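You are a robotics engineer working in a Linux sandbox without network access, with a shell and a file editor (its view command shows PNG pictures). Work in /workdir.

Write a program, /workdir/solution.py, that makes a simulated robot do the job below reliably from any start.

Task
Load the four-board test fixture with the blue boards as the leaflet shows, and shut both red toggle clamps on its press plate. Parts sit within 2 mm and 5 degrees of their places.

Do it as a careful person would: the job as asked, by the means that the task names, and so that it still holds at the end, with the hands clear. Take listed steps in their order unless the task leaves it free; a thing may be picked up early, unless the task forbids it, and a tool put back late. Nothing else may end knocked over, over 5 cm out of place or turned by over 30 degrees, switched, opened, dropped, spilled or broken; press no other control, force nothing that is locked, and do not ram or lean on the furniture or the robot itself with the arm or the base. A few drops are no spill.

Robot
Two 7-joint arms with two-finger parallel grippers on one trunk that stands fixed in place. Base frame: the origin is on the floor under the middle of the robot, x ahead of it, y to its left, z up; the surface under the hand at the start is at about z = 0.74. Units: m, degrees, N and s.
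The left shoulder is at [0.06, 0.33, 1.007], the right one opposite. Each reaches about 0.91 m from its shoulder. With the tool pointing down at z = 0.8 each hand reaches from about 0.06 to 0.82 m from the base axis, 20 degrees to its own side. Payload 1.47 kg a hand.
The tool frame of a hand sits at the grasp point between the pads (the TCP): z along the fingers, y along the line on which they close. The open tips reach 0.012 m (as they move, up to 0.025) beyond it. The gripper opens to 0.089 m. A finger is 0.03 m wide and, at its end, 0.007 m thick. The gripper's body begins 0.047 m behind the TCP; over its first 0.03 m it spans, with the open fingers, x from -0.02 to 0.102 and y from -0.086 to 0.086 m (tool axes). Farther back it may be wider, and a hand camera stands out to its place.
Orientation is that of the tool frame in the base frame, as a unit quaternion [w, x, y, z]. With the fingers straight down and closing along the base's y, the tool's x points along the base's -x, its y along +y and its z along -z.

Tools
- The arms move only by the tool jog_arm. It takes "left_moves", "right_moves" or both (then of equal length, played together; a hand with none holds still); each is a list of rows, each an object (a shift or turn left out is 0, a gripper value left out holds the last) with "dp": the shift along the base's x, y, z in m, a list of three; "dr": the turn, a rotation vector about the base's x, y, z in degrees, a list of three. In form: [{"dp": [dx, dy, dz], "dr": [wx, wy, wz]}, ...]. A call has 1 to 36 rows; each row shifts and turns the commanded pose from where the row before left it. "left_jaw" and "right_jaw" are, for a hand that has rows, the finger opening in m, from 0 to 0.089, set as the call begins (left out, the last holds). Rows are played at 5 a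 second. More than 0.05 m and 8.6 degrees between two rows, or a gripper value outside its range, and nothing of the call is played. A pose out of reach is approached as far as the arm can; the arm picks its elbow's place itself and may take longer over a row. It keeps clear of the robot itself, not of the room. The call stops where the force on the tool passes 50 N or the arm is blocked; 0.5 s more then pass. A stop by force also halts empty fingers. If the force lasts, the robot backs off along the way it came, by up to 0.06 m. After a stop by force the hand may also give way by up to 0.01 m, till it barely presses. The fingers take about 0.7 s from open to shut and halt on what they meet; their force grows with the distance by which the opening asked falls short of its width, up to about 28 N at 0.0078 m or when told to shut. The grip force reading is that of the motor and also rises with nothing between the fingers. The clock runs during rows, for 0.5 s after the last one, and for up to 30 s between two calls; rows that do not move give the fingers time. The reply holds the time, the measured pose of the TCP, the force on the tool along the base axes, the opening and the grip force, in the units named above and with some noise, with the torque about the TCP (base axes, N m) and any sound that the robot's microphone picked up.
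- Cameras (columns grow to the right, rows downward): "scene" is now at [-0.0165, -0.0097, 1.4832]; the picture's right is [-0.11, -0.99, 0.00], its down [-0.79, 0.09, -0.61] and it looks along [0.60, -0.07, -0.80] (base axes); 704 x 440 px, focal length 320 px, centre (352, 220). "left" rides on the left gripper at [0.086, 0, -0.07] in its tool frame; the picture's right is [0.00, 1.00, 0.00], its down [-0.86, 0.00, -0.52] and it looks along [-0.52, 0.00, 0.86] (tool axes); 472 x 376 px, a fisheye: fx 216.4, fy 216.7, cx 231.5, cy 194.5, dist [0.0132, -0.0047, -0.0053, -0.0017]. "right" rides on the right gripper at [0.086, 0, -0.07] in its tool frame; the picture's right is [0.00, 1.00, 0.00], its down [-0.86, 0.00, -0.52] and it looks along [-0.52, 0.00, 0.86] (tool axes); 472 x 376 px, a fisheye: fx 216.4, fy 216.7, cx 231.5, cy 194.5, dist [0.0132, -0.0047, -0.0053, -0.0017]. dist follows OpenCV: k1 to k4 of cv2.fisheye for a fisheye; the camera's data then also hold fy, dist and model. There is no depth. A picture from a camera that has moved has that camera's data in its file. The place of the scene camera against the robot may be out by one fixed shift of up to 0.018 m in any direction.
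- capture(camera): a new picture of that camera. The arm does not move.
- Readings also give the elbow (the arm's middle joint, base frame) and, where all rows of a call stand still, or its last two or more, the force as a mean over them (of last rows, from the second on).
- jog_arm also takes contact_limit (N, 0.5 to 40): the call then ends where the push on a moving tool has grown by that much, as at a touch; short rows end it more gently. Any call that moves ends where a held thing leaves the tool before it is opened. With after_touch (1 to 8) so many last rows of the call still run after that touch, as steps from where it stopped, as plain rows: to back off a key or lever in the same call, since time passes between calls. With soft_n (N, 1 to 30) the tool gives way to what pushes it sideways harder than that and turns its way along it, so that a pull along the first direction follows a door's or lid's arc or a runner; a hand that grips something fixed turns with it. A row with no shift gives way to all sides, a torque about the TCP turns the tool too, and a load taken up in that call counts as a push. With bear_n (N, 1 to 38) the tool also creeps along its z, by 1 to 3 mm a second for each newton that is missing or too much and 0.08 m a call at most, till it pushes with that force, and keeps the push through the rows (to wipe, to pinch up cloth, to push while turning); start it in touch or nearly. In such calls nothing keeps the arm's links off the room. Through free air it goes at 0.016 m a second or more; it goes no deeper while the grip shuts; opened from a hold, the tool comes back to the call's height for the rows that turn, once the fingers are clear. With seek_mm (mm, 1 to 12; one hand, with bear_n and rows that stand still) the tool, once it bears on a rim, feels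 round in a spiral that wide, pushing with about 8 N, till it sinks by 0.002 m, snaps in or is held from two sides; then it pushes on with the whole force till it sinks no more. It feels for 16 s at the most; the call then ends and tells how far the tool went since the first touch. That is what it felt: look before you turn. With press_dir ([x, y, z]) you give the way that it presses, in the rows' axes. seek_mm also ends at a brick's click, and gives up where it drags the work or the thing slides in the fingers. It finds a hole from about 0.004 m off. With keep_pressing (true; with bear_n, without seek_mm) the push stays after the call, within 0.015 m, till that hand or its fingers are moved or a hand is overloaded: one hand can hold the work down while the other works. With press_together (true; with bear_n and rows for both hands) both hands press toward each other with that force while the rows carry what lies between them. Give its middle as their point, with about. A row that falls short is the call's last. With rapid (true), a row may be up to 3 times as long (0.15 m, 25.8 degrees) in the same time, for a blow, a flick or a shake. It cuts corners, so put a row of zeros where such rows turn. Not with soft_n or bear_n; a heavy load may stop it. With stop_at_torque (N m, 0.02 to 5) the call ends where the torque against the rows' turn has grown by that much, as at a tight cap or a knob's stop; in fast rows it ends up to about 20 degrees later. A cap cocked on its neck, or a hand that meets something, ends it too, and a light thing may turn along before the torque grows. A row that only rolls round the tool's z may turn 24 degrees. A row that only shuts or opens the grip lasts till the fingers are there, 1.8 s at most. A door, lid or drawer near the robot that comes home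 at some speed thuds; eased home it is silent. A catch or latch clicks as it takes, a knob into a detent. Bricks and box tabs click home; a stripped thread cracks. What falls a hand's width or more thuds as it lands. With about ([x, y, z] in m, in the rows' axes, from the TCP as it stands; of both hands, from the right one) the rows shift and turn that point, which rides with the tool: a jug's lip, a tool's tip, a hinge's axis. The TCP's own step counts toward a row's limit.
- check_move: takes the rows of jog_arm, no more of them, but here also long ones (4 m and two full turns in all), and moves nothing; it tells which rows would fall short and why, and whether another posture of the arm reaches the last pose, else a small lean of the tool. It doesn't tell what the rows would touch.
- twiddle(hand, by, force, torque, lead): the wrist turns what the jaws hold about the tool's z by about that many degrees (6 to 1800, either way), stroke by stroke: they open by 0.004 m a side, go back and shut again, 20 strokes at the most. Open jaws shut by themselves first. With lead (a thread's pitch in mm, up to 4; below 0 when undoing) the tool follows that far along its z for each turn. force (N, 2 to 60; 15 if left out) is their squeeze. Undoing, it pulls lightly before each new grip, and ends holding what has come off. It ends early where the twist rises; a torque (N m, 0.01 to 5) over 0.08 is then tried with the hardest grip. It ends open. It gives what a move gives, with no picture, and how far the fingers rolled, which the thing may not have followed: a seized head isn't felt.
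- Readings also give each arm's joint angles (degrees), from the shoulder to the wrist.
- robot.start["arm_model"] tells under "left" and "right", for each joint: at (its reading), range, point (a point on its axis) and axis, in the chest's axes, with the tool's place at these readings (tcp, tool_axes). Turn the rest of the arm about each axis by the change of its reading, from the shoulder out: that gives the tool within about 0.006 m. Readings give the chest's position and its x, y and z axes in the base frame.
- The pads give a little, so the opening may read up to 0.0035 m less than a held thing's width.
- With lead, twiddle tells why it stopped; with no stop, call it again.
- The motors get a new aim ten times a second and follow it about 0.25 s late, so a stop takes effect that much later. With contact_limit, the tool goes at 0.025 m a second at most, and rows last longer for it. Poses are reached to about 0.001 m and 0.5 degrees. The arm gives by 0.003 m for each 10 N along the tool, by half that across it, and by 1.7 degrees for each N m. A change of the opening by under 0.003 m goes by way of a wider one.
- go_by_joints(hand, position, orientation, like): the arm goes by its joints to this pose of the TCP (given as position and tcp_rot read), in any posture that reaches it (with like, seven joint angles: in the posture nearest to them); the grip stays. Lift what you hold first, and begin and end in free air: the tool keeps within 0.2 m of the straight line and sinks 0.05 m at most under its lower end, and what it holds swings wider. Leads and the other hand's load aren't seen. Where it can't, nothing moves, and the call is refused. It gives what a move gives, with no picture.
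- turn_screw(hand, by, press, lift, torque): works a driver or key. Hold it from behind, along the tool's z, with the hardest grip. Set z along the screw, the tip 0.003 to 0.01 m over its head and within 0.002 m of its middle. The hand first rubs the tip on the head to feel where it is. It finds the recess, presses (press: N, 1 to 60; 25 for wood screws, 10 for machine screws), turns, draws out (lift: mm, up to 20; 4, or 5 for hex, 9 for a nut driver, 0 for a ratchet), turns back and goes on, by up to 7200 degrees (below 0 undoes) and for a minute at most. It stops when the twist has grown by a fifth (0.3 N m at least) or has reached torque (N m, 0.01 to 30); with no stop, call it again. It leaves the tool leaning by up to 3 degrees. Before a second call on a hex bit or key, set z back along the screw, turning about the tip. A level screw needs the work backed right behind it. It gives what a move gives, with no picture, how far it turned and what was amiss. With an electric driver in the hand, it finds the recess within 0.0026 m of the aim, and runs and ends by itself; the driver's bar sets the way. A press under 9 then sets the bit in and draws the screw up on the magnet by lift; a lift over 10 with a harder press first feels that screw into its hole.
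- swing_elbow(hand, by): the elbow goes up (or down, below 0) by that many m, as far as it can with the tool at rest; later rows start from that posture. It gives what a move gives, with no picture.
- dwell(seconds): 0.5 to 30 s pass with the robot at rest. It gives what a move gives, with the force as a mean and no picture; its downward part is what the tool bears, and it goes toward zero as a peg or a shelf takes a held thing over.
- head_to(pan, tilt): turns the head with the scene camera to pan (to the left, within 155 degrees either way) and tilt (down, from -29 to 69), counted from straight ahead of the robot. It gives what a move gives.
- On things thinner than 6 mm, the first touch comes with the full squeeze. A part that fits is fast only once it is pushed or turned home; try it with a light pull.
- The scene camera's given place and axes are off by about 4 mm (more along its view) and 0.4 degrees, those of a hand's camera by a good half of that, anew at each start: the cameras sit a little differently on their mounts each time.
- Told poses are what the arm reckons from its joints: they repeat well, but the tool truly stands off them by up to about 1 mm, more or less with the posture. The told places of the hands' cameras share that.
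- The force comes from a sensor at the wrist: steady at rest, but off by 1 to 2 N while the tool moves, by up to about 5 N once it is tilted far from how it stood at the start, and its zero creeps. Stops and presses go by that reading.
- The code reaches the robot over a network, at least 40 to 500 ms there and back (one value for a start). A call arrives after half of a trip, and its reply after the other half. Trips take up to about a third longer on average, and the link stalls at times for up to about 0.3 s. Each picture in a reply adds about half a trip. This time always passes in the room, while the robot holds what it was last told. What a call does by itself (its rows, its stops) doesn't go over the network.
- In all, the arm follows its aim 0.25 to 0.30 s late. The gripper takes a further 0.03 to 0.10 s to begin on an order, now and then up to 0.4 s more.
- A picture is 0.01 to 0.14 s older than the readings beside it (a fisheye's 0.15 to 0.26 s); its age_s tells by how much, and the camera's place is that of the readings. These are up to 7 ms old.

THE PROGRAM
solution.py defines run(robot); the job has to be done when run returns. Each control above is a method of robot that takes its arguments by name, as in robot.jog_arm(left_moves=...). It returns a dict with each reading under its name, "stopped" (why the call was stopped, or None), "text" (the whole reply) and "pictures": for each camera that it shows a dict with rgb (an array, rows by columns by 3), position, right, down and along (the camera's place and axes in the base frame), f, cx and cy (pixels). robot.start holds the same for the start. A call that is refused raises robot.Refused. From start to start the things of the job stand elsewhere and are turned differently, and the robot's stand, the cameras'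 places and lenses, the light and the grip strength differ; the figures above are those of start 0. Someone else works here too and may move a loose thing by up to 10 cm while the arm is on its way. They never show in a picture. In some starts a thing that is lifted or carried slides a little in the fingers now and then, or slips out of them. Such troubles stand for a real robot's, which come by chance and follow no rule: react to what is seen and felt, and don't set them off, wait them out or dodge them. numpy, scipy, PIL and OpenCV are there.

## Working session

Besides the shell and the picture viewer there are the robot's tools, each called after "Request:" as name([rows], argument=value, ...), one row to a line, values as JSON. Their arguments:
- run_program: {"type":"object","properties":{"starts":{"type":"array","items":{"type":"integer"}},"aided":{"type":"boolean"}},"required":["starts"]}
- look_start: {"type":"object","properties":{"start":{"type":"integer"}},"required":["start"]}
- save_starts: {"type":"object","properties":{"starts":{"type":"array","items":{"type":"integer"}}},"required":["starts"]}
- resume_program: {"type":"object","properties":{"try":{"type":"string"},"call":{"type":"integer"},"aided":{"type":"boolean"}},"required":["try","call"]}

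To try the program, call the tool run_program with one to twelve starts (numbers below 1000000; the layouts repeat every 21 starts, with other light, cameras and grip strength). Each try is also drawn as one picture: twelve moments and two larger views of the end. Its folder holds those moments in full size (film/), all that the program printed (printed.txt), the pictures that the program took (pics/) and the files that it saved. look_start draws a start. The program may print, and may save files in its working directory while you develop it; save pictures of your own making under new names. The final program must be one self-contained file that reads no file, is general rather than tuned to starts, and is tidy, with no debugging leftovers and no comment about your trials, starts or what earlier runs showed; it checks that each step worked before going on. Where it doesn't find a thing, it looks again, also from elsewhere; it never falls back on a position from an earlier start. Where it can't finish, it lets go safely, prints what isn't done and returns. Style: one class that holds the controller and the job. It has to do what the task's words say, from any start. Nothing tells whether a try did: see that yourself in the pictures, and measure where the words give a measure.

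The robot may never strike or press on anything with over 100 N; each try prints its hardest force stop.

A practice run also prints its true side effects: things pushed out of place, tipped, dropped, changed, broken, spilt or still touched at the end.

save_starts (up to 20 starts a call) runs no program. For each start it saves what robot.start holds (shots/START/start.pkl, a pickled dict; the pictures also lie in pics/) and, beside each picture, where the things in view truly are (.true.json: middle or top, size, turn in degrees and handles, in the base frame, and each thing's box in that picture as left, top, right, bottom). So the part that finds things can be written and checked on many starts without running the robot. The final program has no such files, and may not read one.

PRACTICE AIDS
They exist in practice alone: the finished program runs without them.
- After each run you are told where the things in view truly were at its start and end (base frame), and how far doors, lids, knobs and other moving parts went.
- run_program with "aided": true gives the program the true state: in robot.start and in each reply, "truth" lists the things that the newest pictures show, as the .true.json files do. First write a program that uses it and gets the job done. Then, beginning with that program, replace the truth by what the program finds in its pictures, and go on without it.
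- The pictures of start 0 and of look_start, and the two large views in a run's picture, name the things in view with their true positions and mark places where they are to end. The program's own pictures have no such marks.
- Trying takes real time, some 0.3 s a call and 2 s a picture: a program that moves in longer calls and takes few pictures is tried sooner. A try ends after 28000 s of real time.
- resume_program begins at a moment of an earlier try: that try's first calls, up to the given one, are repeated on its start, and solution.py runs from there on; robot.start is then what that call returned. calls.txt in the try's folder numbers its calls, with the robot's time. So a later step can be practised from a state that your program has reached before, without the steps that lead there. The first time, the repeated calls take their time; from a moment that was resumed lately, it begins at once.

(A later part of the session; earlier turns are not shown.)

```bash
cd /workdir && sed -n 331,680p src/f_job.py
```

```text
        spots = spots[~hidden(spots, view.frame[:3, 3], [*self.clamps(), *placed(self.known(LEAFLET)[0].frame, LEAFLET.bulk)])]
        spots = spots[(np.abs(apply(inverse(self.fixture @ BENCH[0]), spots)[:, :2]) < BENCH[1][:2]).all(1)]
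        taken = [body for thing in self.known(model) for body in placed(thing.frame, model.bulk, 0.006)]
        order = np.argsort(hidden(spots - (view.frame[:3, 3] - spots) / 3, view.frame[:3, 3], taken), kind='stable')
        return spots[order] - model.mark * UP

    def accept(self, model, found):
        if found.quality > (0.8 if model is HOLDER else 0.55) and found.count > 40 and lean(found.frame) < 70:
            self.note(model, found.frame)

    def spot(self, view, models=(BOARD, NEST, PLATE, HOLDER)):
        """Notes the parts of these kinds that the view shows lying flat on the bench and that were not known."""
        for model in models:
            for place in self.leads(model, view, 0)[:8] if len(self.known(model)) < model.count else ():
                taken = [body for thing in self.known(model) for body in placed(thing.frame, model.bulk)]
                taken += [] if model is BOARD else placed(self.fixture, STATION[1:]) + self.bulks()
                if len(self.known(model)) < model.count and not under(place, taken, 0.006):
                    self.accept(model, settle(model, [shift(*place) @ turn('z', a) for a in model.turns], [view], 0.024,
                                              LOOSE if model is BOARD else LYING, self.screens(),
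                                              besides=[thing.frame for thing in self.known(model)]))

    def spot_tumbled(self, view, model, near):
        """Notes a part of this kind that the view shows near this place, however it lies."""
        spots = [spot for spot in self.leads(model, view, 0) if np.linalg.norm(spot[:2] - near[:2]) < 0.2]
        screens = self.clamps() + placed(self.fixture, [box(0.158, 0.083, (-FIXTURE_HEIGHT, -0.002))])
        for spot in spots[:2]:
            if len(self.known(model)) < model.count:
                self.accept(model, settle_tumbled(model, spot, view, screens, [t.frame for t in self.known(model)]))

    def search(self, model):
        """Looks for the missing parts of this kind: where they were last, where the head sees some, then all over."""
        last = [np.r_[thing.frame[:2, 3], BENCH_HEIGHT + 0.02] for thing in self.lost if thing.model is model][-1:]

        def places():
            yield from last * 2
            self.use(None)
            yield from self.leads(model, self.capture('scene'), 0)[:4]
            yield from apply(self.fixture, [(x, y, -FIXTURE_HEIGHT) for x, y in ROUND_THE_BENCH])

        for count, place in enumerate(places() if len(self.known(model)) < model.count else ()):
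            view = self.look_at(place, 0.26, unlike=self.searched)
            if view:
                self.searched.append(view)
                self.spot(view)
                if model is not HOLDER and (last or count > 3):
                    self.spot_tumbled(view, model, place)
            if len(self.known(model)) == model.count:
                break

    def ground(self, points):
        """The points of the bench or of the fixture's top that lie under these."""
        beside = (np.abs(apply(inverse(self.fixture), points)[..., :2]) > BODY[1][:2] - 0.003).any(-1)
        return points * (1, 1, 0) + np.multiply.outer(self.fixture[2, 3] - FIXTURE_HEIGHT * beside, UP)

    def post_holes(self):
        """The poses of a post in the holder's sockets and in the bushes."""
        return ([holder.frame @ socket for holder in self.known(HOLDER) for socket in SOCKETS]
                + [self.fixture @ seat for seat in POST.seats])

    def examine_post(self, guesses):
        """Looks from close by for a post at about these poses, and notes it if it is there."""
        middle = post_middle(guesses[0])
        thing = SimpleNamespace(model=POST, frame=guesses[0], seat=None)
        self.things.append(thing)
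        try:
            views = self.look_round(middle, CLOSE_UP, 45 - lean(guesses[0]) / 3.6)
        finally:
            self.things.pop()
        guesses = guesses + [hole for hole in self.post_holes() if gap(hole, guesses[0])[0] < 0.03]
        guesses += [frame @ END_FOR_END for frame in guesses if lean(frame) > 45]
        found = views and settle(POST, guesses, views, 0.014, FALLEN, self.screens(), 6, (4, 3, 3, 2, 2, 1.5),
                                 [post.frame for post in self.known(POST)])
        if not found or found.quality < 0.38 or found.count < 40 or not is_steel(found.frame, views, self.screens()):
            return
        middle, way = post_middle(found.frame), found.frame[:3, 2]
        holes = [k for k, hole in enumerate(self.post_holes()) if np.linalg.norm(post_middle(hole) - middle) < 0.004]
        if lean(found.frame) < 10:
            self.note(POST, self.post_holes()[holes[0]] if holes else shift(*self.ground(middle)))
            self.things[-1].seat = holes[0] - len(SOCKETS) if holes and holes[0] >= len(SOCKETS) else None
        elif abs(way[2]) < 0.12 and middle[2] - self.ground(middle)[2] < 0.011:
            self.note(POST, post_along(self.ground(middle) + 0.005 * UP, unit(way * (1, 1, 0))))
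        else:
            self.note(POST, found.frame)

    def look_again(self):
        """Takes the pictures of the survey anew; gives pairs of the old and the new one."""
        pairs = []
        self.use('right')
        for before in self.references:
            if self.way(self.hand, self.tool(), before.told @ inverse(CAMERA), WIDE):
                self.travel(before.told @ inverse(CAMERA), WIDE)
                pairs.append((before, self.capture()))
        self.use(None)
        return pairs + [(self.head_view, self.capture('scene'))]

    def moved_since_survey(self):
        """The boxes in which things were at the survey and are no longer, or the other way round."""
        now = [(thing.model, thing.frame) for thing in self.things]
        return [body for these, those in ((now, self.surveyed), (self.surveyed, now)) for model, frame in these
                if not any(kind is model and gap(frame, other)[0] < 0.005 for kind, other in those)
                for body in placed(frame, model.bulk, 0.0025)]

    def search_post(self):
        """Looks for a lost post: where it last lay, in the empty holes, and where the scene has changed."""
        posts = [post.frame for post in self.known(POST)]
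        last = [thing.frame for thing in self.lost if thing.model is POST][-1]

        def leads():
            if underside(last, solid(POST.bulk)) < self.ground(post_middle(last))[2] + 0.008:
                yield [last]
            pairs = self.look_again()
            for hole in self.post_holes():
                if all(gap(hole, post)[0] > 0.008 for post in posts) and fit(
                        POST, hole, [after for _, after in pairs], FIXED, (2, 1.5), self.screens()).quality > 0.4:
                    yield [hole]
            yield from post_leads(pairs, post_middle(last), self.ground, self.screens(), self.moved_since_survey())

        for _, guesses in zip(range(6), leads()):
            self.examine_post(guesses)
            if len(self.known(POST)) > len(posts):
                break

    # ---- checking the parts

    def measure(self, thing, view, freedom, radius, changes=(np.eye(4),)):
        """The thing's pose in the view, near where it is thought to be; None if it does not show there."""
        guesses = [thing.frame @ change for change in changes]
        found = settle(thing.model, guesses, [view], radius, freedom, self.screens(thing))
        return found.frame if found.quality > 0.5 and found.count > 20 else None

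    def shows_post(self, post, view):
        return bool(view) and fit(POST, post.frame, [view], FIXED, (2, 1.5), self.screens(post)).quality > 0.45

    def seats_in(self, model, view):
        """The seats for this kind of part as the view shows them, else as last seen; the boards' go with the nest."""
        base = self.known(NEST)[0] if model is BOARD else SimpleNamespace(model=FIXTURE, frame=self.fixture)
        found = fit(base.model, base.frame, [view], FIXED, (2, 2, 1.5, 1.5), self.screens(base))
        shown = found.quality > 0.5 and found.quality * found.count > 20
        return [(found if shown else base).frame @ seat for seat in model.seats]

    def check_seat(self, thing, view):
        """Measures the thing and notes the seat in which it sits, if any; False if the view does not tell."""
        frame = self.measure(thing, view, IN_HAND, 0.005)
        if frame is None:
            return False
        misses = [(*(frame - seat)[:3, 3], gap(frame, seat)[1]) for seat in self.seats_in(thing.model, view)]
        fits = [np.hypot(x, y) < 0.0017 and abs(z) < 0.0022 and angle < 2.5 for x, y, z, angle in misses]
        thing.frame, thing.seat = frame, fits.index(True) if any(fits) else None
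        return True

    def confirm_seats(self, things):
        """Looks at the things from up to three sides till each is seen in a seat; one that never shows is lost."""
        views, seen = [], []
        while things and len(views) < 3:
            views.append(self.look_at(self.fixture[:3, 3], 0.21, unlike=views))
            if views[-1] is None:
                raise RuntimeError('there is no place from which to look at the fixture')
            seen += [thing for thing in things if self.check_seat(thing, views[-1])]
            things = [thing for thing in things if thing.seat is None or all(thing is not other for other in seen)]
        for thing in things:
            if all(thing is not other for other in seen):
                self.lose(thing)

    def inspect(self):
        """Checks anew what is in the fixture; a press plate that lies on it amiss is laid aside first."""
        for plate in filter(self.on_fixture, self.known(PLATE)):
            if gap(plate.frame, self.fixture @ PLATE.seats[0])[0] < 0.006:
                self.confirm_seats([plate])
            if plate.seat is None and self.known(PLATE) and not self.shift_to(plate, self.free_spots(plate)[:60:4]):
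                self.lose(plate)
                raise RuntimeError('there is no way to grasp the press plate')
        if not self.lost and not any(map(self.on_fixture, self.known(PLATE))):
            self.confirm_seats([thing for thing in self.known(NEST) + self.known(BOARD) if any(
                gap(thing.frame, self.fixture @ seat)[0] < 0.005 for seat in thing.model.seats)])
        self.inspected = not self.lost

    # ---- planning a grasp

    def holds(self, hand, model, frames, offsets, usable=True):
        """The tool's poses for each pose, grasp and spin of the part, and what each costs the arm over the offsets."""
        tools = np.array([[[frame @ spin @ grasp.tool for spin in model.spins] for grasp in model.grasps]
                          for frame in frames])
        flat = tools.reshape(-1, 4, 4)
        slant = np.degrees(np.arccos(np.clip(-flat[:, 2, 2], -1, 1)))
        tips = [[(x * 0.015, y * (grasp.opening / 2 + 0.007), finger_reach(grasp.opening), 1) for x in SIDES for y in SIDES]
                for grasp in model.grasps]
        above = np.einsum('fgsk,gtk->fgst', tools[..., 2, :], tips).min(3) > self.fixture[2, 3] - FIXTURE_HEIGHT
        strain = np.where((slant < 66) & (above & usable).ravel(), 0, np.inf)
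        for offset in (np.zeros(3), *offsets):
            able = np.isfinite(strain)
            if able.any():
                further = solve(self.arm(hand), shift(*self.fixture[:3, :3] @ offset) @ flat[able])[1]
                strain[able] = np.maximum(strain[able], further)
        return tools, (strain + (slant / 50) ** 2).reshape(tools.shape[:3])

    def plan(self, thing, goals, entry):
        """The best hand and grasp for taking the thing to one of the goals; None if there is none."""
        model, options, best = thing.model, [], None
        for hand in HANDS:
            room = self.room(hand, thing)
            takes, take_cost = self.holds(hand, model, [thing.frame], [HOVER * UP])
            gives, give_cost = self.holds(hand, model, goals, entry, np.isfinite(take_cost.min(2, keepdims=True)))
            costs = take_cost.min(2) + give_cost.min(2) + [grasp.cost for grasp in model.grasps] + 0.4 * (hand != self.hand)
            options += [SimpleNamespace(cost=costs[g, k], hand=hand, room=room, goal=g, thing=thing, grasp=model.grasps[k],
                                        takes=(takes[0, k], take_cost[0, k]), gives=(gives[g, k], give_cost[g, k]))
                        for g, k in np.argwhere(np.isfinite(costs))]
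        for option in sorted(options, key=lambda option: option.cost):
            if best and option.cost >= best.cost:
                break
            self.detail(option, thing, entry)
            if (option.cost < (best.cost if best else np.inf)
                    and self.way(option.hand, option.exit[-1], option.before, option.grasp.width, thing, option.in_hand)
                    and self.way(option.hand, self.tool(option.hand), option.above, option.grasp.opening)):
                best = option
        return best

    def detail(self, option, thing, entry):
        """Chooses an option's poses at both ends, and adds to its cost for coming near other things."""
        model, body, room = thing.model, gripper(option.grasp.opening), option.room
        steps = [shift(*self.fixture[:3, :3] @ offset) for offset in entry]

        def easiest(tools, strains, steps):
            spares = [min(clearance(step @ tool, body, room) for step in steps) if np.isfinite(strain) else 0
                      for tool, strain in zip(tools, strains)]
            costs = strains - strains.min() + [tightness(spare) for spare in spares]
            option.cost += costs.min()
            return tools[costs.argmin()]

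        option.take = easiest(*option.takes, [shift(), shift(z=HOVER / 2)] if model is POST else [shift()])
        option.give = easiest(*option.gives, [shift(), *steps])
        option.before, option.in_hand = steps[0] @ option.give, inverse(option.grasp.tool)
        option.cost += (gap(self.tool(option.hand), option.take)[1] + gap(option.take, option.give)[1]) / 400
        if not np.isfinite(option.cost):
            return
        x, y, _ = apply(inverse(self.fixture), thing.frame[:3, 3])
        between_clamps = (model is NEST or model is PLATE) and abs(x) < 0.02 and y > -0.085
        if between_clamps or (model is POST and lean(thing.frame) < 45):
            way = UP
        else:
            way, spare = way_out(option.take, gripper(option.grasp.opening, placed(option.in_hand, model.bulk)), room, HOVER)
            option.cost += min(tightness(spare), 3) + 0.3 * np.linalg.norm(way[:2])
        option.cost += tightness(way_out(option.take, body, room, HOVER, [way])[1])
        option.above = shift(*way * HOVER) @ option.take
        option.exit = [option.above]
        if between_clamps:
            front, over = (self.fixture @ model.seats[0] @ shift(*offset) for offset in model.entry)
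            raised = shift(z=max(0, over[2, 3] - thing.frame[2, 3]) / 2) @ thing.frame
            option.exit = [frame @ inverse(option.in_hand) for frame in (raised, over @ shift(y=min(y, 0)), front)]
            option.cost += solve(self.arm(option.hand), option.exit)[1].max()

    # ---- picking and placing

    def relocate(self, thing):
        """Measures a loose thing anew from close by."""
        view = self.capture()
        frame = self.measure(thing, view, LOOSE, 0.01, [turn('z', a) for a in (-4, 0, 4, 176, 180, 184)])
        if frame is None:
            self.lose(thing)
            self.spot(view, [thing.model])
            raise RuntimeError(f'the {thing.model.name} is no longer where it was')
        lowest = underside(frame, solid(thing.model.bulk))
        thing.frame = shift(z=max(0, self.fixture[2, 3] - FIXTURE_HEIGHT - lowest)) @ frame

    def pick(self, plan):
        """Goes over the thing and takes it up; False if it lies too differently for the plan."""
        thing, name = plan.thing, plan.thing.model.name
        thing.frame = plan.take @ plan.in_hand
        self.use(plan.hand)
        self.travel(plan.above, plan.grasp.opening)
        if thing.model is not POST:
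            self.relocate(thing)
        take = thing.frame @ inverse(plan.in_hand)
        above = take @ inverse(plan.take) @ plan.above
        if (gap(take, plan.take)[0] > 0.012 or gap(take, plan.take)[1] > 8
                or clearance(take, gripper(plan.grasp.opening), self.room(self.hand, thing)) < 0.0005):
            return False
        if self.move(blend(take, above, 0.75), take, step=0.005, contact_limit=6):
            if gap(self.tool(), take)[0] > 0.004:
                self.move(above)
                self.lose(thing)
                raise RuntimeError(f'the fingers met something on the way to the {name}')
            self.move(shift(z=0.0015) @ self.tool())
        self.set_jaw(0 if plan.grasp.width < 0.03 else plan.grasp.width - 0.012)
        if not -0.0045 < self.width() - plan.grasp.width < 0.0025:
            self.set_jaw(plan.grasp.opening)
            self.move(above)
            self.lose(thing)
            raise RuntimeError(f'the fingers missed the {name}')
        thing.in_hand = inverse(self.tool()) @ thing.frame
        thing.in_hand[1, 3] = plan.in_hand[1, 3]
        thing.grasp, thing.seat, self.held = plan.grasp, None, thing
        way_off = [above] if len(plan.exit) == 1 else [tool @ plan.in_hand @ inverse(thing.in_hand) for tool in plan.exit]
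        if self.move(*way_off, step=0.005, contact_limit=20):
            self.move(take, step=0.005, contact_limit=8)
            self.release()
            raise RuntimeError(f'the {name} is stuck')
        if thing.model is POST and lean(thing.frame) > 45 and plan.grasp.width < POST_LENGTH:
            self.look_at_post_end()
        return True

    def look_at_held(self):
        """A picture, and from it how the held thing sits in the fingers, in which it may have slid and swung."""
        thing, view = self.held, self.capture()
        if thing.model is not POST:
            changes = [inverse(thing.frame) @ shift(z=-sag) @ self.tool() @ turn('y', swing) @ thing.in_hand
                       for sag in (0, 0.005, 0.01, 0.015) for swing in (-6, 0, 6)]
            frame = self.measure(thing, view, IN_HAND, 0.005, changes)
            if frame is not None:
                thing.frame, thing.in_hand = frame, inverse(self.tool()) @ frame
        return view

    def look_at_post_end(self):
        """Sees how a post that was taken up lying sits in the fingers, and which of its ends shows."""
        thing, view = self.held, self.capture()
        pinch = shift(z=apply(inverse(thing.in_hand), finger_reach(0) * UP)[2])
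        guesses = [thing.frame @ pinch @ turn('x', skew) @ inverse(pinch) @ shift(z=slide)
                   for skew in range(-6, 7, 2) for slide in np.linspace(-0.012, 0.012, 17)]
        best = max((settle(POST, [guess @ flip for guess in guesses], [view], 1e-4, PINCHED, (), 4, (3, 2, 2, 1.5))
                    for flip in (shift(), END_FOR_END)), key=lambda found: found.count)
        if best.quality > 0.55:
            thing.frame, thing.in_hand = best.frame, inverse(self.tool()) @ best.frame

    def look_at_post_swing(self, seat):
        """Holds the post over a plain part of the fixture and sees how far it has swung in the fingers."""
        thing = self.held
        self.move(self.tool_for(self.fixture @ shift(0.55 * BUSHES[seat][0], 0.045, 0.012)), step=0.005, contact_limit=6)
        view = self.capture()
        thing.in_hand = inverse(self.tool()) @ swung_post(thing.frame, view)

    def aim(self, seat):
        """The pose of the held thing's seat, measured along with the thing in one picture."""
        return self.tool_for(self.seats_in(self.held.model, self.look_at_held())[seat]) @ self.held.in_hand

    def tool_for(self, goal):
        """The tool's pose that brings the held thing to this pose; a post may stand turned any way."""
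        if self.held.model is POST:
            goal = goal @ turn('z', heading(inverse(goal) @ self.tool() @ self.held.in_hand))
        return goal @ inverse(self.held.in_hand)

    def hovering(self, goal, stage=-1):
        """The tool's pose at a stage of the held thing's way in to the goal."""
        return self.tool_for(goal @ shift(*self.held.model.entry[stage]))

    def lower(self, goal):
        """Lowers the held thing to the goal; whether it went home. A post that lands early tells how far it has slid."""
        thing = self.held
        step, force = (0.0012, 8) if thing.model is POST else (0.003, 6)
        self.move(self.tool_for(goal @ shift(z=-0.0007)), step=step, contact_limit=force)
        self.look_at_held()
        short = thing.frame[2, 3] - goal[2, 3]
```

```bash
cd /workdir && sed -n 681,990p src/f_job.py; cat dev/debug.py
```

```text
        if thing.model is POST:
            if short < 0.005 or self.held_by_bush():
                return True
            thing.in_hand = thing.in_hand @ shift(z=min(0, BUSH_DEPTH - short))
            return False
        return short < (0.0045 if thing.model is BOARD else 0.0025)

    def held_by_bush(self):
        """Whether the post is held from the side: if it has slid in the fingers, it is home early."""
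        down = self.tool()
        raised = shift(z=0.003) @ down
        self.move(raised)
        before = self.force()
        stopped = self.move(raised @ shift(y=0.004), step=0.001, contact_limit=4)
        inside = bool(stopped or (before - self.force()) @ raised[:3, 1] > 2)
        self.move(raised, *[down] * inside, step=0.003)
        return inside

    def centre(self, goal):
        """Slides the held thing, which is home but has some play, to the middle of its seat."""
        for _ in range(3):
            miss = (goal - self.tool() @ self.held.in_hand)[:2, 3]
            if np.linalg.norm(miss) < 0.0006 or self.move(shift(*miss) @ self.aims[self.hand], contact_limit=4):
                break

    def place(self, plan, seat):
        """Lines the held thing up over its seat, lowers it home, lets go and checks how it sits."""
        thing, model = plan.thing, plan.thing.model
        self.travel(plan.before @ plan.in_hand @ inverse(thing.in_hand))
        goal = self.aim(seat)
        home = False
        if not self.move(self.hovering(goal, 0), self.hovering(goal), step=0.005, contact_limit=8):
            for trial in TRIALS:
                goal = self.aim(seat) @ trial
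                self.trim()
                self.move(self.hovering(goal), step=0.005, contact_limit=8)
                home = self.lower(goal)
                if home:
                    break
                self.move(self.hovering(goal), step=0.01)
                if model is POST:
                    self.look_at_post_swing(seat)
                    self.move(self.hovering(goal), step=0.005, contact_limit=8)
        if not home:
            self.move(self.hovering(goal, 0), step=0.01)
            raise RuntimeError(f'the {model.name} does not go home')
        if model is NEST or model is PLATE:
            self.centre(goal)
        self.release()
        if model is POST:
            thing.frame, thing.seat = self.fixture @ model.seats[seat], seat
            if not (self.shows_post(thing, self.capture())
                    or self.shows_post(thing, self.look_at(post_middle(thing.frame), 0.2, [self.hand], slant=40))):
                self.lose(thing)
                raise RuntimeError('the guide post was not seen in its bush')
        elif not self.check_seat(thing, self.capture()) or thing.seat is None:
            raise RuntimeError(f'the {model.name} was not seen to sit right')

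    def release(self):
        """Opens the fingers a little and lifts them off."""
        thing, self.held = self.held, None
        thing.frame = self.tool() @ thing.in_hand
        self.set_jaw(thing.grasp.opening)
        tool, room = self.tool(), self.room(self.hand, thing)
        way = way_out(tool, gripper(thing.grasp.opening), room, HOVER, open_exits(self.arm(), tool))[0]
        self.move(shift(*way * HOVER) @ self.aims[self.hand], step=0.015)

    def free_spots(self, thing):
        """Poses on the bench where the thing would lie clear of everything and in the open, the nearest first."""
        room = solid(placed(self.fixture, STATION[1:]) + self.clamps() + self.bulks(thing))
        body = solid(placed(shift(), thing.model.bulk, 0.025), wire=True)
        rest = min(thing.model.rests, key=lambda rest: abs(lean(rest) - lean(thing.frame)))
        spots = [self.fixture @ shift(x, y, -FIXTURE_HEIGHT) @ turn('z', angle) @ rest
                 for x in np.arange(-0.48, 0.43, 0.06) for y in np.arange(-0.3, 0.01, 0.06) for angle in range(0, 360, 45)]
        spots.sort(key=lambda spot: gap(spot, thing.frame)[0] + gap(spot, thing.frame)[1] / 1500)
        return [spot for spot in spots if all(clearance(shift(z=z) @ spot, body, room) > 0 for z in (0, 0.07))]

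    def lay(self, spot):
        """Lays the held thing on this spot of the bench."""
        self.travel(shift(z=0.025) @ spot @ inverse(self.held.in_hand))
        self.look_at_held()
        self.move(self.tool_for(shift(z=-0.001) @ spot), step=0.003, contact_limit=5)
        self.release()

    def put_down(self):
        """Lays the held thing on the nearest free spot that the hand can reach, else on what is under it."""
        thing, body = self.held, gripper(self.held.grasp.opening)
        thing.frame, room = self.tool() @ thing.in_hand, self.room(self.hand)
        for spot in self.free_spots(thing)[:200]:
            tool = self.tool_for(spot)
            if (np.isfinite(solve(self.arm(), [tool])[1][0]) and clearance(tool, body, room) > 0.002
                    and self.way(self.hand, self.tool(), shift(z=0.025) @ tool, self.width(), thing, thing.in_hand)):
                return self.lay(tool @ thing.in_hand)
        self.move(shift(z=BENCH_HEIGHT - thing.frame[2, 3]) @ self.tool(), step=0.005, contact_limit=5)
        return self.release()

    def shift_to(self, thing, spots):
        """Moves the thing to one of these spots on the bench; False if there is no way to grasp it."""
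        for _ in range(3):
            plan = self.plan(thing, spots, [(0, 0, 0.025)]) if spots else None
            if plan is None:
                break
            if self.pick(plan):
                self.lay(plan.give @ plan.in_hand)
                return True
        return False

    def make_room(self, thing):
        """Lays aside the nearest loose part that may keep the fingers from the thing; False if there is none."""
        body = solid(placed(thing.frame, thing.model.bulk), wire=True)

        def apart(model, frame):
            return clearance(shift(), body, solid(placed(frame, model.bulk), wire=True))

        loose = [other for other in self.things if other is not thing and other.seat is None
                 and any(other.model is model for model in PARTS) and apart(other.model, other.frame) < 0.05]
        return any(self.shift_to(other, [spot for spot in self.free_spots(other) if apart(other.model, spot) > 0.07][:90:4])
                   for other in sorted(loose, key=lambda other: apart(other.model, other.frame)))

    def shift_nearer(self, thing, goals):
        """Lays a thing that no single grasp can bring to its seat on a spot from where one can; False if it cannot."""
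        was, spots = thing.frame, []
        for spot in self.free_spots(thing)[:400:3]:
            thing.frame = spot
            onward = self.plan(thing, goals, thing.model.entry)
            if onward:
                spots.append((onward.cost, spot))
            if len(spots) == 24:
                break
        thing.frame = was
        least = min((cost for cost, _ in spots), default=0)
        return any(self.shift_to(thing, [spot for cost, spot in spots if cost < least + more]) for more in (1.2, np.inf))

    def install(self, model):
        """Brings one more part of this kind to a free seat; one that lies on the fixture goes first."""
        free = [k for k in range(len(model.seats)) if all(thing.seat != k for thing in self.known(model))]
        free = free[:1] if model is POST else free
        goals = [self.fixture @ model.seats[k] for k in free]
        loose = [thing for thing in self.known(model) if thing.seat is None]
        loose = list(filter(self.on_fixture, loose)) or loose
        if not loose:
            raise RuntimeError(f'no {model.name} was found')
        for _ in range(3):
            plans = [plan for plan in (self.plan(thing, goals, model.entry) for thing in loose) if plan]
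            if not plans:
                break
            plan = min(plans, key=lambda plan: plan.cost)
            if self.pick(plan):
                return self.place(plan, free[plan.goal])
            loose = [plan.thing]
        if self.shift_nearer(loose[0], goals):
            return None
        freed = self.make_room(loose[0])
        self.lose(loose[0])
        if not freed:
            raise RuntimeError(f'there is no way to grasp the {model.name}')

    # ---- the clamps

    def lever_angle(self, side, view):
        """How far open the view shows the clamp's lever; None if it does not show."""
        fits = [fit(LEVER, self.fixture @ lever_frame(side, angle), [view], (0.001, 0.001, 0.001, 1, 8, 0.01))
                for angle in range(0, 70, 6)]
        best = max(fits, key=lambda found: found.count)
        return self.swing_of(side, best.frame) if best.count >= 12 else None

    def swing_of(self, side, frame):
        """The angle of a lever whose grip is at this pose."""
        x, _, z = apply(inverse(self.fixture @ lever_frame(side, 0)) @ frame, 0.068 * UP)
        return np.degrees(np.arctan2(x, z))

    def arc(self, side, grasp, first, last, step=2.5):
        """The tool's poses as it swings a lever from one angle to another."""
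        angles = np.linspace(first, last, int(abs(last - first) / step) + 2)
        return [self.fixture @ lever_frame(side, angle) @ grasp.tool for angle in angles]

    def plan_lever(self, side):
        options = []
        for hand in HANDS:
            room = self.room(hand, lever=side)
            for grasp in LEVER.grasps:
                ends = self.arc(side, grasp, self.levers[side], -4, 90)
                strain = solve(self.arm(hand), ends + [tool @ shift(z=-HOVER) for tool in ends])[1].max()
                cost = strain + tightness(clearance(ends[0], gripper(grasp.opening), room))
                options.append((cost + sum((180 - lean(tool)) ** 2 for tool in ends) / 4000, hand, grasp, ends[0]))
        for cost, hand, grasp, take in sorted(options, key=lambda option: option[0]):
            if np.isfinite(cost) and self.way(hand, self.tool(hand), take @ shift(z=-HOVER), grasp.opening):
                return hand, grasp
        raise RuntimeError('a clamp is out of reach')

    def shut(self, side):
        """Takes the clamp's lever between the fingers and swings it upright, till it clicks and is at its stop."""
        hand, grasp = self.plan_lever(side)
        self.use(hand)
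        take, *swing = self.arc(side, grasp, self.levers[side], min(self.levers[side], 8))
        self.travel(take @ shift(z=-HOVER), grasp.opening)
        self.heard, reached = '', None
        if not self.move(take, step=0.005, contact_limit=6):
            self.set_jaw(0)
            if abs(self.width() - grasp.width) < 0.004 and not self.play(swing, contact_limit=30):
                for force in (12, 25):
                    self.play(self.arc(side, grasp, self.swing_of(side, self.aims[hand] @ inverse(grasp.tool)), -12, 1.5),
                              contact_limit=force)
                    reached = self.swing_of(side, self.tool() @ inverse(grasp.tool))
                    if 'click' in self.heard:
                        break
                self.move(self.arc(side, grasp, reached + 1, reached + 1)[0])
            self.set_jaw(grasp.opening)
        self.move(self.aims[hand] @ shift(z=-HOVER), step=0.015)
        seen = self.lever_angle(side, self.capture())
        if reached is None or not ('click' in self.heard or reached < -3):
            self.levers[side] = max(1, next(angle for angle in (reached, seen, self.levers[side]) if angle is not None))
            raise RuntimeError('a clamp did not shut')
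        self.levers[side] = 0

    # ---- the job

    def survey(self):
        """Parks both hands, finds the fixture, and learns how each hand's camera sits."""
        self.use(None)
        if self.fixture is None:
            for hand in HANDS:
                self.reset_posture(hand)
            self.find_fixture()
            self.find_leaflet([self.head_view])
        for hand, models in (('left', [NEST]), ('right', [HOLDER, PLATE, BOARD])):
            if hand not in self.fixture_by:
                self.overviews[hand] = self.calibrate(hand)
                self.find_leaflet(self.overviews[hand])
                for view in self.overviews[hand]:
                    self.spot(view)
                for model in models:
                    self.search(model)

    def survey_posts(self):
        """Measures the posts in their holder from three sides; the pictures later show where one has fallen."""
        holder = self.known(HOLDER)[0]
        views = self.look_round(blend(holder.frame, self.fixture @ POST.seats[1], 0.35)[:3, 3], 0.24, 35, ['right'])
        found = views and settle(HOLDER, [holder.frame], views, 0.012, STANDING, self.clamps())
        if not found or found.quality < 0.5:
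            self.things = [thing for thing in self.things if thing.model not in (HOLDER, POST)]
            raise RuntimeError('the post holder does not show clearly')
        holder.frame = found.frame
        for post, socket in zip(self.known(POST), SOCKETS):
            post.frame = fit(POST, holder.frame @ socket, views, UPRIGHT, blockers=self.screens(post)).frame
        self.references = views + self.overviews['right']
        self.surveyed = [(thing.model, thing.frame) for thing in self.things]

    def unfinished(self):
        """The kinds of parts that are not all in their seats, in the leaflet's order."""
        return [model for model in PARTS if sum(thing.seat is not None for thing in self.known(model)) < model.count]

    def step(self):
        """Does the next thing that is to be done; False if nothing is left."""
        model = next(iter(self.unfinished()), None)
        missing = next((model for model in PARTS if len(self.known(model)) < model.count), None)
        if self.held:
            self.put_down()
        elif len(self.fixture_by) < len(HANDS):
            self.survey()
        elif self.known(HOLDER) and not self.references:
            self.survey_posts()
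        elif missing:
            if missing is POST and self.known(HOLDER):
                self.search_post()
            else:
                self.search(HOLDER if missing is POST else missing)
            if len(self.known(missing)) < missing.count:
                raise RuntimeError(f'a {missing.name} was not found')
        elif not self.inspected:
            self.inspect()
        elif model:
            self.install(model)
            self.inspected = model is not BOARD or self.unfinished()[0] is BOARD
        elif any(self.levers.values()):
            self.shut(max(SIDES, key=lambda side: (self.levers[side] > 0, HANDS[side > 0] == self.hand)))
        else:
            self.use(None)
            return False
        return True

    def run(self):
        troubles = 0
        for _ in range(MOST_STEPS):
            try:
                if not self.step():
                    return print('The fixture is loaded and both clamps are shut.')
            except RuntimeError as trouble:
                print(f'Trouble: {trouble}.')
                self.inspected = self.fixture is None or not self.unfinished()
                troubles += 1
                if troubles == MOST_TROUBLES:
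                    break
        return self.give_up()

    def give_up(self):
        try:
            if self.held:
                self.put_down()
            self.use(None)
        except RuntimeError as trouble:
            print(f'Trouble: {trouble}.')
        left = [f'{model.name} not in place' for model in self.unfinished()]
        left += [f'{HANDS[side > 0]} clamp not shut' for side, angle in self.levers.items() if angle]
        print('Not done:', '; '.join(left or ['hands not parked']))


def run(robot):
    FixtureLoader(robot).run()


# ================================================================== development hooks
import pickle as _pk, time as _tm, traceback as _tb
np.set_printoptions(precision=4, suppress=True, linewidth=200)
_fit, _settle = fit, settle
_L = SimpleNamespace(n=0, calls=0, quiet=0, fits=[], file=open('log.txt', 'w'))
_print = print


def log(*a):
    _print(*a, file=_L.file, flush=True)


def print(*a):
    log(*a)
    _print(f'#{_L.calls}', *a)



def _show(f):
    return f'{np.round(f[:3, 3] * 1e3, 1)} yaw {heading(f):.2f} lean {lean(f):.2f}'


def _note(model, found, views, blockers, before):
    ns = [getattr(v, 'n', -1) for v in views]
    d = inverse(before) @ found.frame
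    log(f'      fit {model.name} v{ns} q{found.quality:.2f} n{found.count} {_show(found.frame)} moved {np.round(d[:3, 3] * 1e3, 1)} {np.round(rotation_between(np.eye(4), d), 1)}')
    _L.fits.append((model.name, ns, found.frame, found.quality, list(blockers)))


def fit(model, frame, views, freedom, reaches=(4, 3, 2, 1.5), blockers=(), mount_freedom=None):
    found = _fit(model, frame, views, freedom, reaches, blockers, mount_freedom)
    if not _L.quiet and model is not LEVER:
        _note(model, found, views, blockers, frame)
        if mount_freedom:
            log('      mount', np.round(found.mount[:3, 3] * 1e3, 2), np.round(rotation_between(np.eye(4), found.mount), 2))
    return found


def settle(model, guesses, views, radius, freedom, blockers=(), *a, **k):
    _L.quiet += 1
    found = _settle(model, guesses, views, radius, freedom, blockers, *a, **k)
    _L.quiet -= 1
    _note(model, found, views, blockers, min(guesses, key=lambda g: gap(g, found.frame)[1]))
    return found


class Debug(FixtureLoader):
    def call(self, control, **a):
        reply = super().call(control, **a)
        _L.calls += 1
        if control != 'capture':
            h = self.hand or a.get('hand', 'left')
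            rows = a.get(h + '_moves', [])
            opts = {k: v for k, v in a.items() if 'moves' not in k and k not in ('position', 'orientation', 'like')}
            log(f"  #{_L.calls} t{reply['time']:.1f} {control[:3]} {h[0]} r{len(rows)} {opts} -> {np.round(np.array(reply[h + '_position']) * 1e3, 1)} w{reply[h + '_grip_width'] * 1e3:.1f} F{reply[h + '_contact_force']} j{np.round(reply[h + '_joint angles']).astype(int)}"
                  + (f" STOP {reply['stopped']}" if reply['stopped'] else '')
                  + ''.join(f' {k}={v}' for k, v in reply.items() if k not in self.robot.start and k not in ('stopped', 'truth') and not any(w in k for w in ('torque', 'mean force', 'allow'))))
        return reply

    def play(self, poses, jaw=None, **k):
        r = super().play(poses, jaw, **k)
        if not r:
            log(f'      off {np.round((self.tool()[:3, 3] - poses[-1][:3, 3]) * 1e3, 1)} {np.round(rotation_between(poses[-1], self.tool()), 1)}')
        return r

    def view_of(self, camera, picture):
        view = super().view_of(camera, picture)
        _L.n += 1
        view.n = _L.n
        log(f'  #{_L.calls} picture v{view.n} {camera}')
        _pk.dump(dict(picture=picture, camera=camera, mount=self.mounts[camera], blockers=view.blockers, tool=self.tool(camera) if camera != 'scene' else None,
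                      truth=self.readings.get('truth'), held=self.held and (self.held.model.name, self.held.in_hand), fixture=self.fixture, things=[(t.model.name, t.frame, t.seat) for t in self.things]), open(f'v{view.n:03d}.pkl', 'wb'))
        return view

    def plan(self, thing, goals, entry):
        t = _tm.process_time()
        p = super().plan(thing, goals, entry)
        log(f'    plan {thing.model.name} at {_show(thing.frame)}:', p and f'{p.hand} cost {p.cost:.2f} lean {180 - lean(p.take):.0f}/{180 - lean(p.give):.0f} w {p.grasp.width} goal {p.goal}', f'{_tm.process_time() - t:.1f}s')
        return p


def _name(x):
    x = getattr(x, 'thing', x); x = getattr(x, 'model', x)
    return getattr(x, 'name', x if isinstance(x, (str, int)) else '')


def _traced(name):
    def method(self, *a, **k):
        log(f'== {name}', *[_name(x) for x in a[:1]], f'(call {_L.calls})')
        return getattr(FixtureLoader, name)(self, *a, **k)
    setattr(Debug, name, method)


for _n in ('calibrate', 'search', 'pick', 'place', 'release', 'shut', 'install', 'put_down', 'lay', 'shift_nearer', 'shift_to', 'inspect', 'held_by_bush', 'search_post', 'examine_post', 'look_at_post_end', 'make_room', 'look_again'):
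    if hasattr(FixtureLoader, _n):
        _traced(_n)


def run(robot):
    try:
        Debug(robot).run()
    except Exception:
        print(_tb.format_exc())
    _pk.dump(_L.fits, open('fits.pkl', 'wb'))
    print('cpu', _tm.process_time())
```

```bash
cd /workdir && ls; ls -d */ | head -50; cat dev/lib.py; cat dev/ov.py; cat dev/sub.py; cat dev/log.sh
```

```text
dev
pics
runs
shots
solution.py
src
src_v1
src_v2
src_v3
src_v4
start0
dev/
pics/
runs/
shots/
src/
src_v1/
src_v2/
src_v3/
src_v4/
start0/
import sys,pickle,glob,os,time,json; sys.path.insert(0,'/workdir/dev')
for _f in sorted(glob.glob('/workdir/src/*.py')): exec(compile(open(_f).read(),_f,'exec'))
from cam import save,grid
from base import qmat
np.set_printoptions(precision=4,suppress=True,linewidth=170)
def getview(n,hand,mount=np.eye(4)):
    p=pickle.load(open('runs/'+n+'.pkl','rb')); r=p['reading']
    tool=pose(r[hand+'_position'],qmat(r[hand+'_tcp_rot']))
    v=make_view(p,mount,placed(tool,finger_boxes(r[hand+'_grip_width'])+PALM,0.003)); v.raw=p['rgb']; v.tool=tool; return v
def draw(model,frame,view,sc=3,crop=True,reach=1.5,blockers=(),im=None):
    m=match_edges(model,frame,view,reach,blockers); px=project(view,apply(frame,m.points)); miss=((px-m.pixels)*m.across).sum(1)
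    if im is None: im=cv2.resize((255*np.clip(view.rgb*0.5,0,1)**0.8).astype(np.uint8),None,fx=sc,fy=sc,interpolation=cv2.INTER_CUBIC)
    for p,s,d in zip(px,m.strength,miss):
        c=(0,255,0) if s>0.2 and abs(d)<0.8 else (255,255,0) if s>0.2 else (255,0,0)
        cv2.circle(im,tuple(int(round(((a+.5)*sc-.5)*16)) for a in p),14,c,-1,cv2.LINE_AA,4)
    if crop and len(px):
        g=10 if crop is True else crop
        lo=np.maximum((px.min(0)-g)*sc,0).astype(int); hi=((px.max(0)+g)*sc).astype(int); im=im[lo[1]:hi[1],lo[0]:hi[0]]
    return im
def show(f): return f'{np.round(f[:3,3]*1e3,1)} yaw {heading(f):.2f} lean {lean(f):.2f}'
def wire(view,boxes,sc=2,im=None,col=(0,255,255)):
    if im is None: im=cv2.resize((255*np.clip(view.rgb*0.5,0,1)**0.8).astype(np.uint8),None,fx=sc,fy=sc,interpolation=cv2.INTER_CUBIC)
    for m,h in boxes:
        for i,a in enumerate(CORNERS):
            for b in CORNERS[i+1:]:
                if (a!=b).sum()==1:
                    P=apply(m,(a+np.linspace(0,1,20)[:,None]*(b-a))*h); P=P[apply(inverse(view.frame),P)[:,2]>0.02]
                    if len(P)>1: cv2.polylines(im,[np.clip(((project(view,P)+.5)*sc-.5)*16,-1e6,1e6).astype(np.int32)],False,col,1,cv2.LINE_AA,4)
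    return im
def truth(s):
    th={}
    for c in ['scene','left','right']:
        for t in json.load(open(f'/workdir/shots/{s}/pics/000_{c}.true.json'))['things']: th[(t['name'],tuple(t['centre']))]=t
    return list(th.values())
MODELS={m.name:m for m in (FIXTURE,LEAFLET,HOLDER,POST,NEST,BOARD,PLATE,LEVER)}
def rv(run,n):
    d=pickle.load(open(glob.glob(f'/workdir/runs/{run}{"" if "start" in run else "*"}/v{n:03d}.pkl')[0],'rb'))
    v=make_view(d['picture'],d['mount'],d['blockers']); v.raw=d['picture']['rgb']; v.d=d; v.tool=d['tool']; return v
def rfits(run): return pickle.load(open(glob.glob(f'/workdir/runs/{run}{"" if "start" in run else "*"}/fits.pkl')[0],'rb'))
def overlay(run,n,sc=2):
    v=rv(run,n); im=cv2.resize((255*np.clip(v.rgb*0.5,0,1)**0.8).astype(np.uint8),None,fx=sc,fy=sc,interpolation=cv2.INTER_CUBIC)
    for name,ns,fr,q,bl in rfits(run):
        if ns==[n]: im=draw(MODELS[name],fr,v,sc,False,blockers=bl,im=im)
    cv2.putText(im,str(n),(5,25),0,.8,(255,255,0),2)
    return im
def loader(run,n,start=0,hand=None):
    """A FixtureLoader in the state of saved view n."""
    v=rv(run,n); st=pickle.load(open(f'/workdir/shots/{start}/start.pkl','rb'))
    L=FixtureLoader(SimpleNamespace(start=st)); L.fixture=v.d['fixture']; L.hand=hand or v.d['camera']
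    L.things=[SimpleNamespace(model=MODELS[m],frame=f,seat=s) for m,f,s in v.d['things']]
    L.tools={h:PARKING[h] for h in HANDS}
    if v.tool is not None: L.tools[v.d['camera']]=v.tool
    L.tool=lambda hand=None: L.tools[hand or L.hand]
    return L,v
exec(open('/workdir/dev/lib.py').read())
a=sys.argv[1:]; run,sc,cols=a[0],float(a[1]),int(a[2])
save([overlay(run,int(n),sc)[:int(330*sc)] for n in a[3:]],cols)
def sub(path,old,new):
    t=open(path).read(); assert t.count(old)==1,(path,old,t.count(old)); open(path,'w').write(t.replace(old,new))
def between(path,start,end,new):
    t=open(path).read(); assert t.count(start)==1,(start,t.count(start)); a=t.index(start); b=t.index(end,a+1) if end else len(t); open(path,'w').write(t[:a]+new+t[b:])
J='src/f_job.py'; E='src/e_find.py'; C='src/c_models.py'; D='src/d_arm.py'; B='src/b_vision.py'; A='src/a_geom.py'
#!/bin/bash
# log.sh RUN [from] [to]
sed 's/ \(left\|right\) joints allow.*//; s/ left_mean force.*//; s/STOP stopped in row \([0-9]*\) ([a-z]* hand): /STOP r\1 /' $(ls /workdir/runs/$1*/log.txt /workdir/runs/$1*/printed.txt 2>/dev/null | head -1) | grep -v '^      off' | grep -v '    plan' | awk -v a=${2:-0} -v b=${3:-9999} '/^  #[0-9]+/{n=substr($1,2)+0} n>=a&&n<=b' | sed 's/ j\[[-0-9 ]*\]//; s/  */ /g' | cut -c1-${W:-150}
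```

```bash
cd /workdir && W=160 dev/log.sh 022_start130 112 150 | grep -v '^ #.*jog' | head -70; python dev/ov.py 022_start130 1.6 2 39 41 42 44
```

```text
 #112 picture v35 left
 fit board v[35] q0.79 n154 [497.8 -71.3 748. ] yaw 11.21 lean 1.27 moved [5.7 4.8 8. ] [ 0.8 -1. 1.2]
== inspect (call 112)
 #114 picture v36 left
 fit probe nest v[36] q0.91 n243 [636.5 -49.8 781. ] yaw -90.43 lean 0.39 moved [ 0. -0.6 -0.7] [-0.2 -0.3 -0.1]
 fit fixture v[36] q0.92 n118 [636.5 -49.4 781.9] yaw -90.22 lean 0.01 moved [-0.5 -0.6 -0.1] [-0. 0. -0.1]
 fit board v[36] q0.92 n179 [ 604.9 -101.3 793.6] yaw -90.60 lean 0.98 moved [ 0.1 -1. 0.7] [ 0.6 0.1 -0.1]
 fit probe nest v[36] q0.91 n243 [636.5 -49.8 781. ] yaw -90.43 lean 0.39 moved [-0. 0. -0.] [-0. -0. -0.]
 fit board v[36] q0.77 n150 [605.9 0.7 794.6] yaw -90.87 lean 1.54 moved [1.1 0.1 1.3] [ 0.1 -0.1 -0.3]
 fit probe nest v[36] q0.91 n243 [636.5 -49.8 781. ] yaw -90.43 lean 0.39 moved [-0. 0. -0.] [-0. -0. -0.]
 #116 picture v37 left
 fit board v[37] q0.72 n139 [606.3 1.5 793.6] yaw -90.38 lean 1.25 moved [-0.8 0.4 -1. ] [-2.6 -0.6 0.5]
 fit probe nest v[37] q0.93 n248 [636.4 -50.3 780.9] yaw -90.31 lean 0.38 moved [ 0.5 -0.1 -0.1] [0. 0. 0.1]
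== install board (call 116)
== pick board (call 116)
 #118 picture v38 left
 fit board v[38] q0.82 n145 [498. -71.2 749.7] yaw 11.06 lean 1.04 moved [0.3 0.1 1.7] [-0.1 0.2 -0.1]
== place board (call 121)
Trouble: the board slipped out of the fingers.
== search board (call 122)
 #124 picture v39 left
 fit board v[39] q0.51 n99 [516.2 30.6 750.6] yaw 0.57 lean 9.78 moved [ 5.2 -3.4 10.6] [ 9.5 -2.4 0.8]
 fit board v[39] q0.50 n97 [516.2 30.6 750.6] yaw 0.87 lean 12.28 moved [ 4.2 -0.7 6. ] [-7.9 -1.6 1.4]
 fit board v[39] q0.50 n97 [516.2 30.5 750.9] yaw 0.65 lean 11.13 moved [ 2.6 -1.6 12.9] [-1.3 -0.7 -0.1]
 fit board v[39] q0.50 n97 [516.2 30.5 750.9] yaw 0.65 lean 11.13 moved [ 2.6 -1.6 12.9] [-1.3 -0.7 -0.1]
 fit board v[39] q0.65 n58 [ 613.1 -112.1 771.8] yaw -107.90 lean 43.33 moved [ 5.2 14.1 22.8] [-1.8 -3.2 7.3]
 fit board v[39] q0.70 n64 [ 612.5 -114.8 771. ] yaw -110.57 lean 54.50 moved [8. 1.5 7.8] [-1. -4.8 2.4]
 fit board v[39] q0.71 n62 [ 613.6 -115.1 770.9] yaw -114.27 lean 57.01 moved [7.8 4.1 8.1] [-1.6 3.2 1.8]
== inspect (call 124)
 #126 picture v40 left
 fit probe nest v[40] q0.92 n244 [636.4 -49.9 780.9] yaw -90.38 lean 0.38 moved [ 0.1 -0.1 -0.1] [ 0.2 -0.1 0.1]
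 fit fixture v[40] q0.99 n151 [637. -49.9 782. ] yaw -90.13 lean 0.03 moved [ 0. -0.2 0. ] [ 0. -0. 0.]
 fit board v[40] q0.76 n141 [ 605.4 -101.2 793.8] yaw -90.71 lean 0.93 moved [-0.1 0.4 0.2] [-1.8 0.1 -0.1]
 fit probe nest v[40] q0.92 n244 [636.4 -49.9 780.9] yaw -90.38 lean 0.38 moved [-0. -0. 0.] [-0. -0. -0.]
 fit board v[40] q0.78 n151 [606.3 1.6 793.4] yaw -90.43 lean 0.83 moved [-0.1 0. -0.2] [ 0.3 0.2 -0. ]
 fit probe nest v[40] q0.92 n244 [636.4 -49.9 780.9] yaw -90.38 lean 0.38 moved [-0. -0. 0.] [-0. -0. -0.]
== install board (call 126)
== shift_nearer board (call 126)
== shift_to board (call 126)
== shift_to board (call 126)
== make_room board (call 126)
Trouble: there is no way to grasp the board.
== search board (call 126)
 #128 picture v41 left
 fit board v[41] q0.47 n83 [516.3 28.1 755.7] yaw -0.71 lean 7.01 moved [11.3 -2.9 15.7] [ 3.6 -6. -0.5]
 fit board v[41] q0.50 n88 [518.4 27. 760.4] yaw -0.43 lean 7.49 moved [11.1 -3.1 15.4] [ 1.2 -7.4 -0.3]
 fit board v[41] q0.51 n89 [518.9 26.8 761.6] yaw -0.48 lean 7.81 moved [ 7.3 -1.9 12.4] [-0.6 -0.4 -0. ]
 fit board v[41] q0.51 n89 [518.9 26.8 761.7] yaw -0.50 lean 7.89 moved [ 6.8 -1.9 11.3] [-0. -0.1 -0. ]
 fit board v[41] q0.30 n55 [612. -98.6 809.1] yaw -86.14 lean 42.29 moved [ 4. 50.4 50.5] [ 2. 1.8 -4.2]
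 fit board v[41] q0.40 n56 [ 616.2 -103.7 800.7] yaw -90.79 lean 62.64 moved [ 1. 5.5 -0.6] [13.3 -2.9 1.8]
 fit board v[41] q0.41 n57 [ 616.5 -104.6 801.1] yaw -91.05 lean 64.97 moved [ 3.1 11. 6.5] [0.5 1.5 2.4]
 #130 t382.3 go_ l r0 {'hand': 'left'} -> [ 340.1 349.7 1059.5] w88.8 F[-0.9, -1.0, -0.4]
 #132 picture v42 right
 fit board v[42] q0.34 n43 [518.8 33.4 745.2] yaw -176.29 lean 13.59 moved [13.2 0.6 5.2] [-13.5 -2. 3.5]
 fit board v[42] q0.51 n42 [517.9 14.1 796.1] yaw 1.29 lean 15.37 moved [-14.5 -33.4 42. ] [ 4.9 -2.9 0.4]
 fit board v[42] q0.55 n42 [517.6 10.1 806.6] yaw 1.41 lean 18.86 moved [ 2.4 -14.2 19.4] [-3.6 0.7 0.4]
 fit board v[42] q0.54 n42 [517.7 10.5 805.4] yaw 1.32 lean 18.66 moved [ 2.2 -7.6 8.8] [ 0.3 -0.7 -0.3]
 fit board v[42] q0.71 n74 [ 615. -111.8 773.2] yaw -108.25 lean 44.17 moved [ 9.1 11.8 23.5] [-1.1 -3.8 7.3]
 fit board v[42] q0.71 n75 [ 614.8 -111.7 773.5] yaw -108.17 lean 44.41 moved [ 6.3 1.5 11.4] [-0.3 -0.5 0.3]
 fit board v[42] q0.71 n75 [ 614.8 -111.7 773.5] yaw -108.17 lean 44.41 moved [ 6.3 1.5 11.4] [-0.3 -0.5 0.3]
== inspect (call 132)
 #134 picture v43 right
 fit probe nest v[43] q0.97 n257 [637.5 -50.4 781.7] yaw -90.14 lean 0.39 moved [0.4 0.5 0.8] [-0.3 0.5 0. ]
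 fit fixture v[43] q0.85 n122 [637.7 -49.9 782. ] yaw -90.00 lean 0.05 moved [-0.1 -0.1 -0. ] [-0. 0.1 -0.1]
 fit board v[43] q0.91 n171 [ 606.2 -101.8 793.3] yaw -90.06 lean 1.77 moved [ 0.4 0.1 -0.5] [ 2.6 -0.7 0.5]
 fit probe nest v[43] q0.97 n255 [637.5 -50.4 781.7] yaw -90.14 lean 0.39 moved [0. 0. 0.] [-0. 0. -0.]
 fit board v[43] q0.98 n191 [606.8 1.4 793.4] yaw -90.35 lean 0.82 moved [-0. -0. -0.] [ 1.4 0.9 -0.1]
 fit probe nest v[43] q0.97 n255 [637.5 -50.4 781.7] yaw -90.14 lean 0.39 moved [0. 0. 0.] [-0. 0. -0.]
== install board (call 134)
== shift_nearer board (call 134)
```

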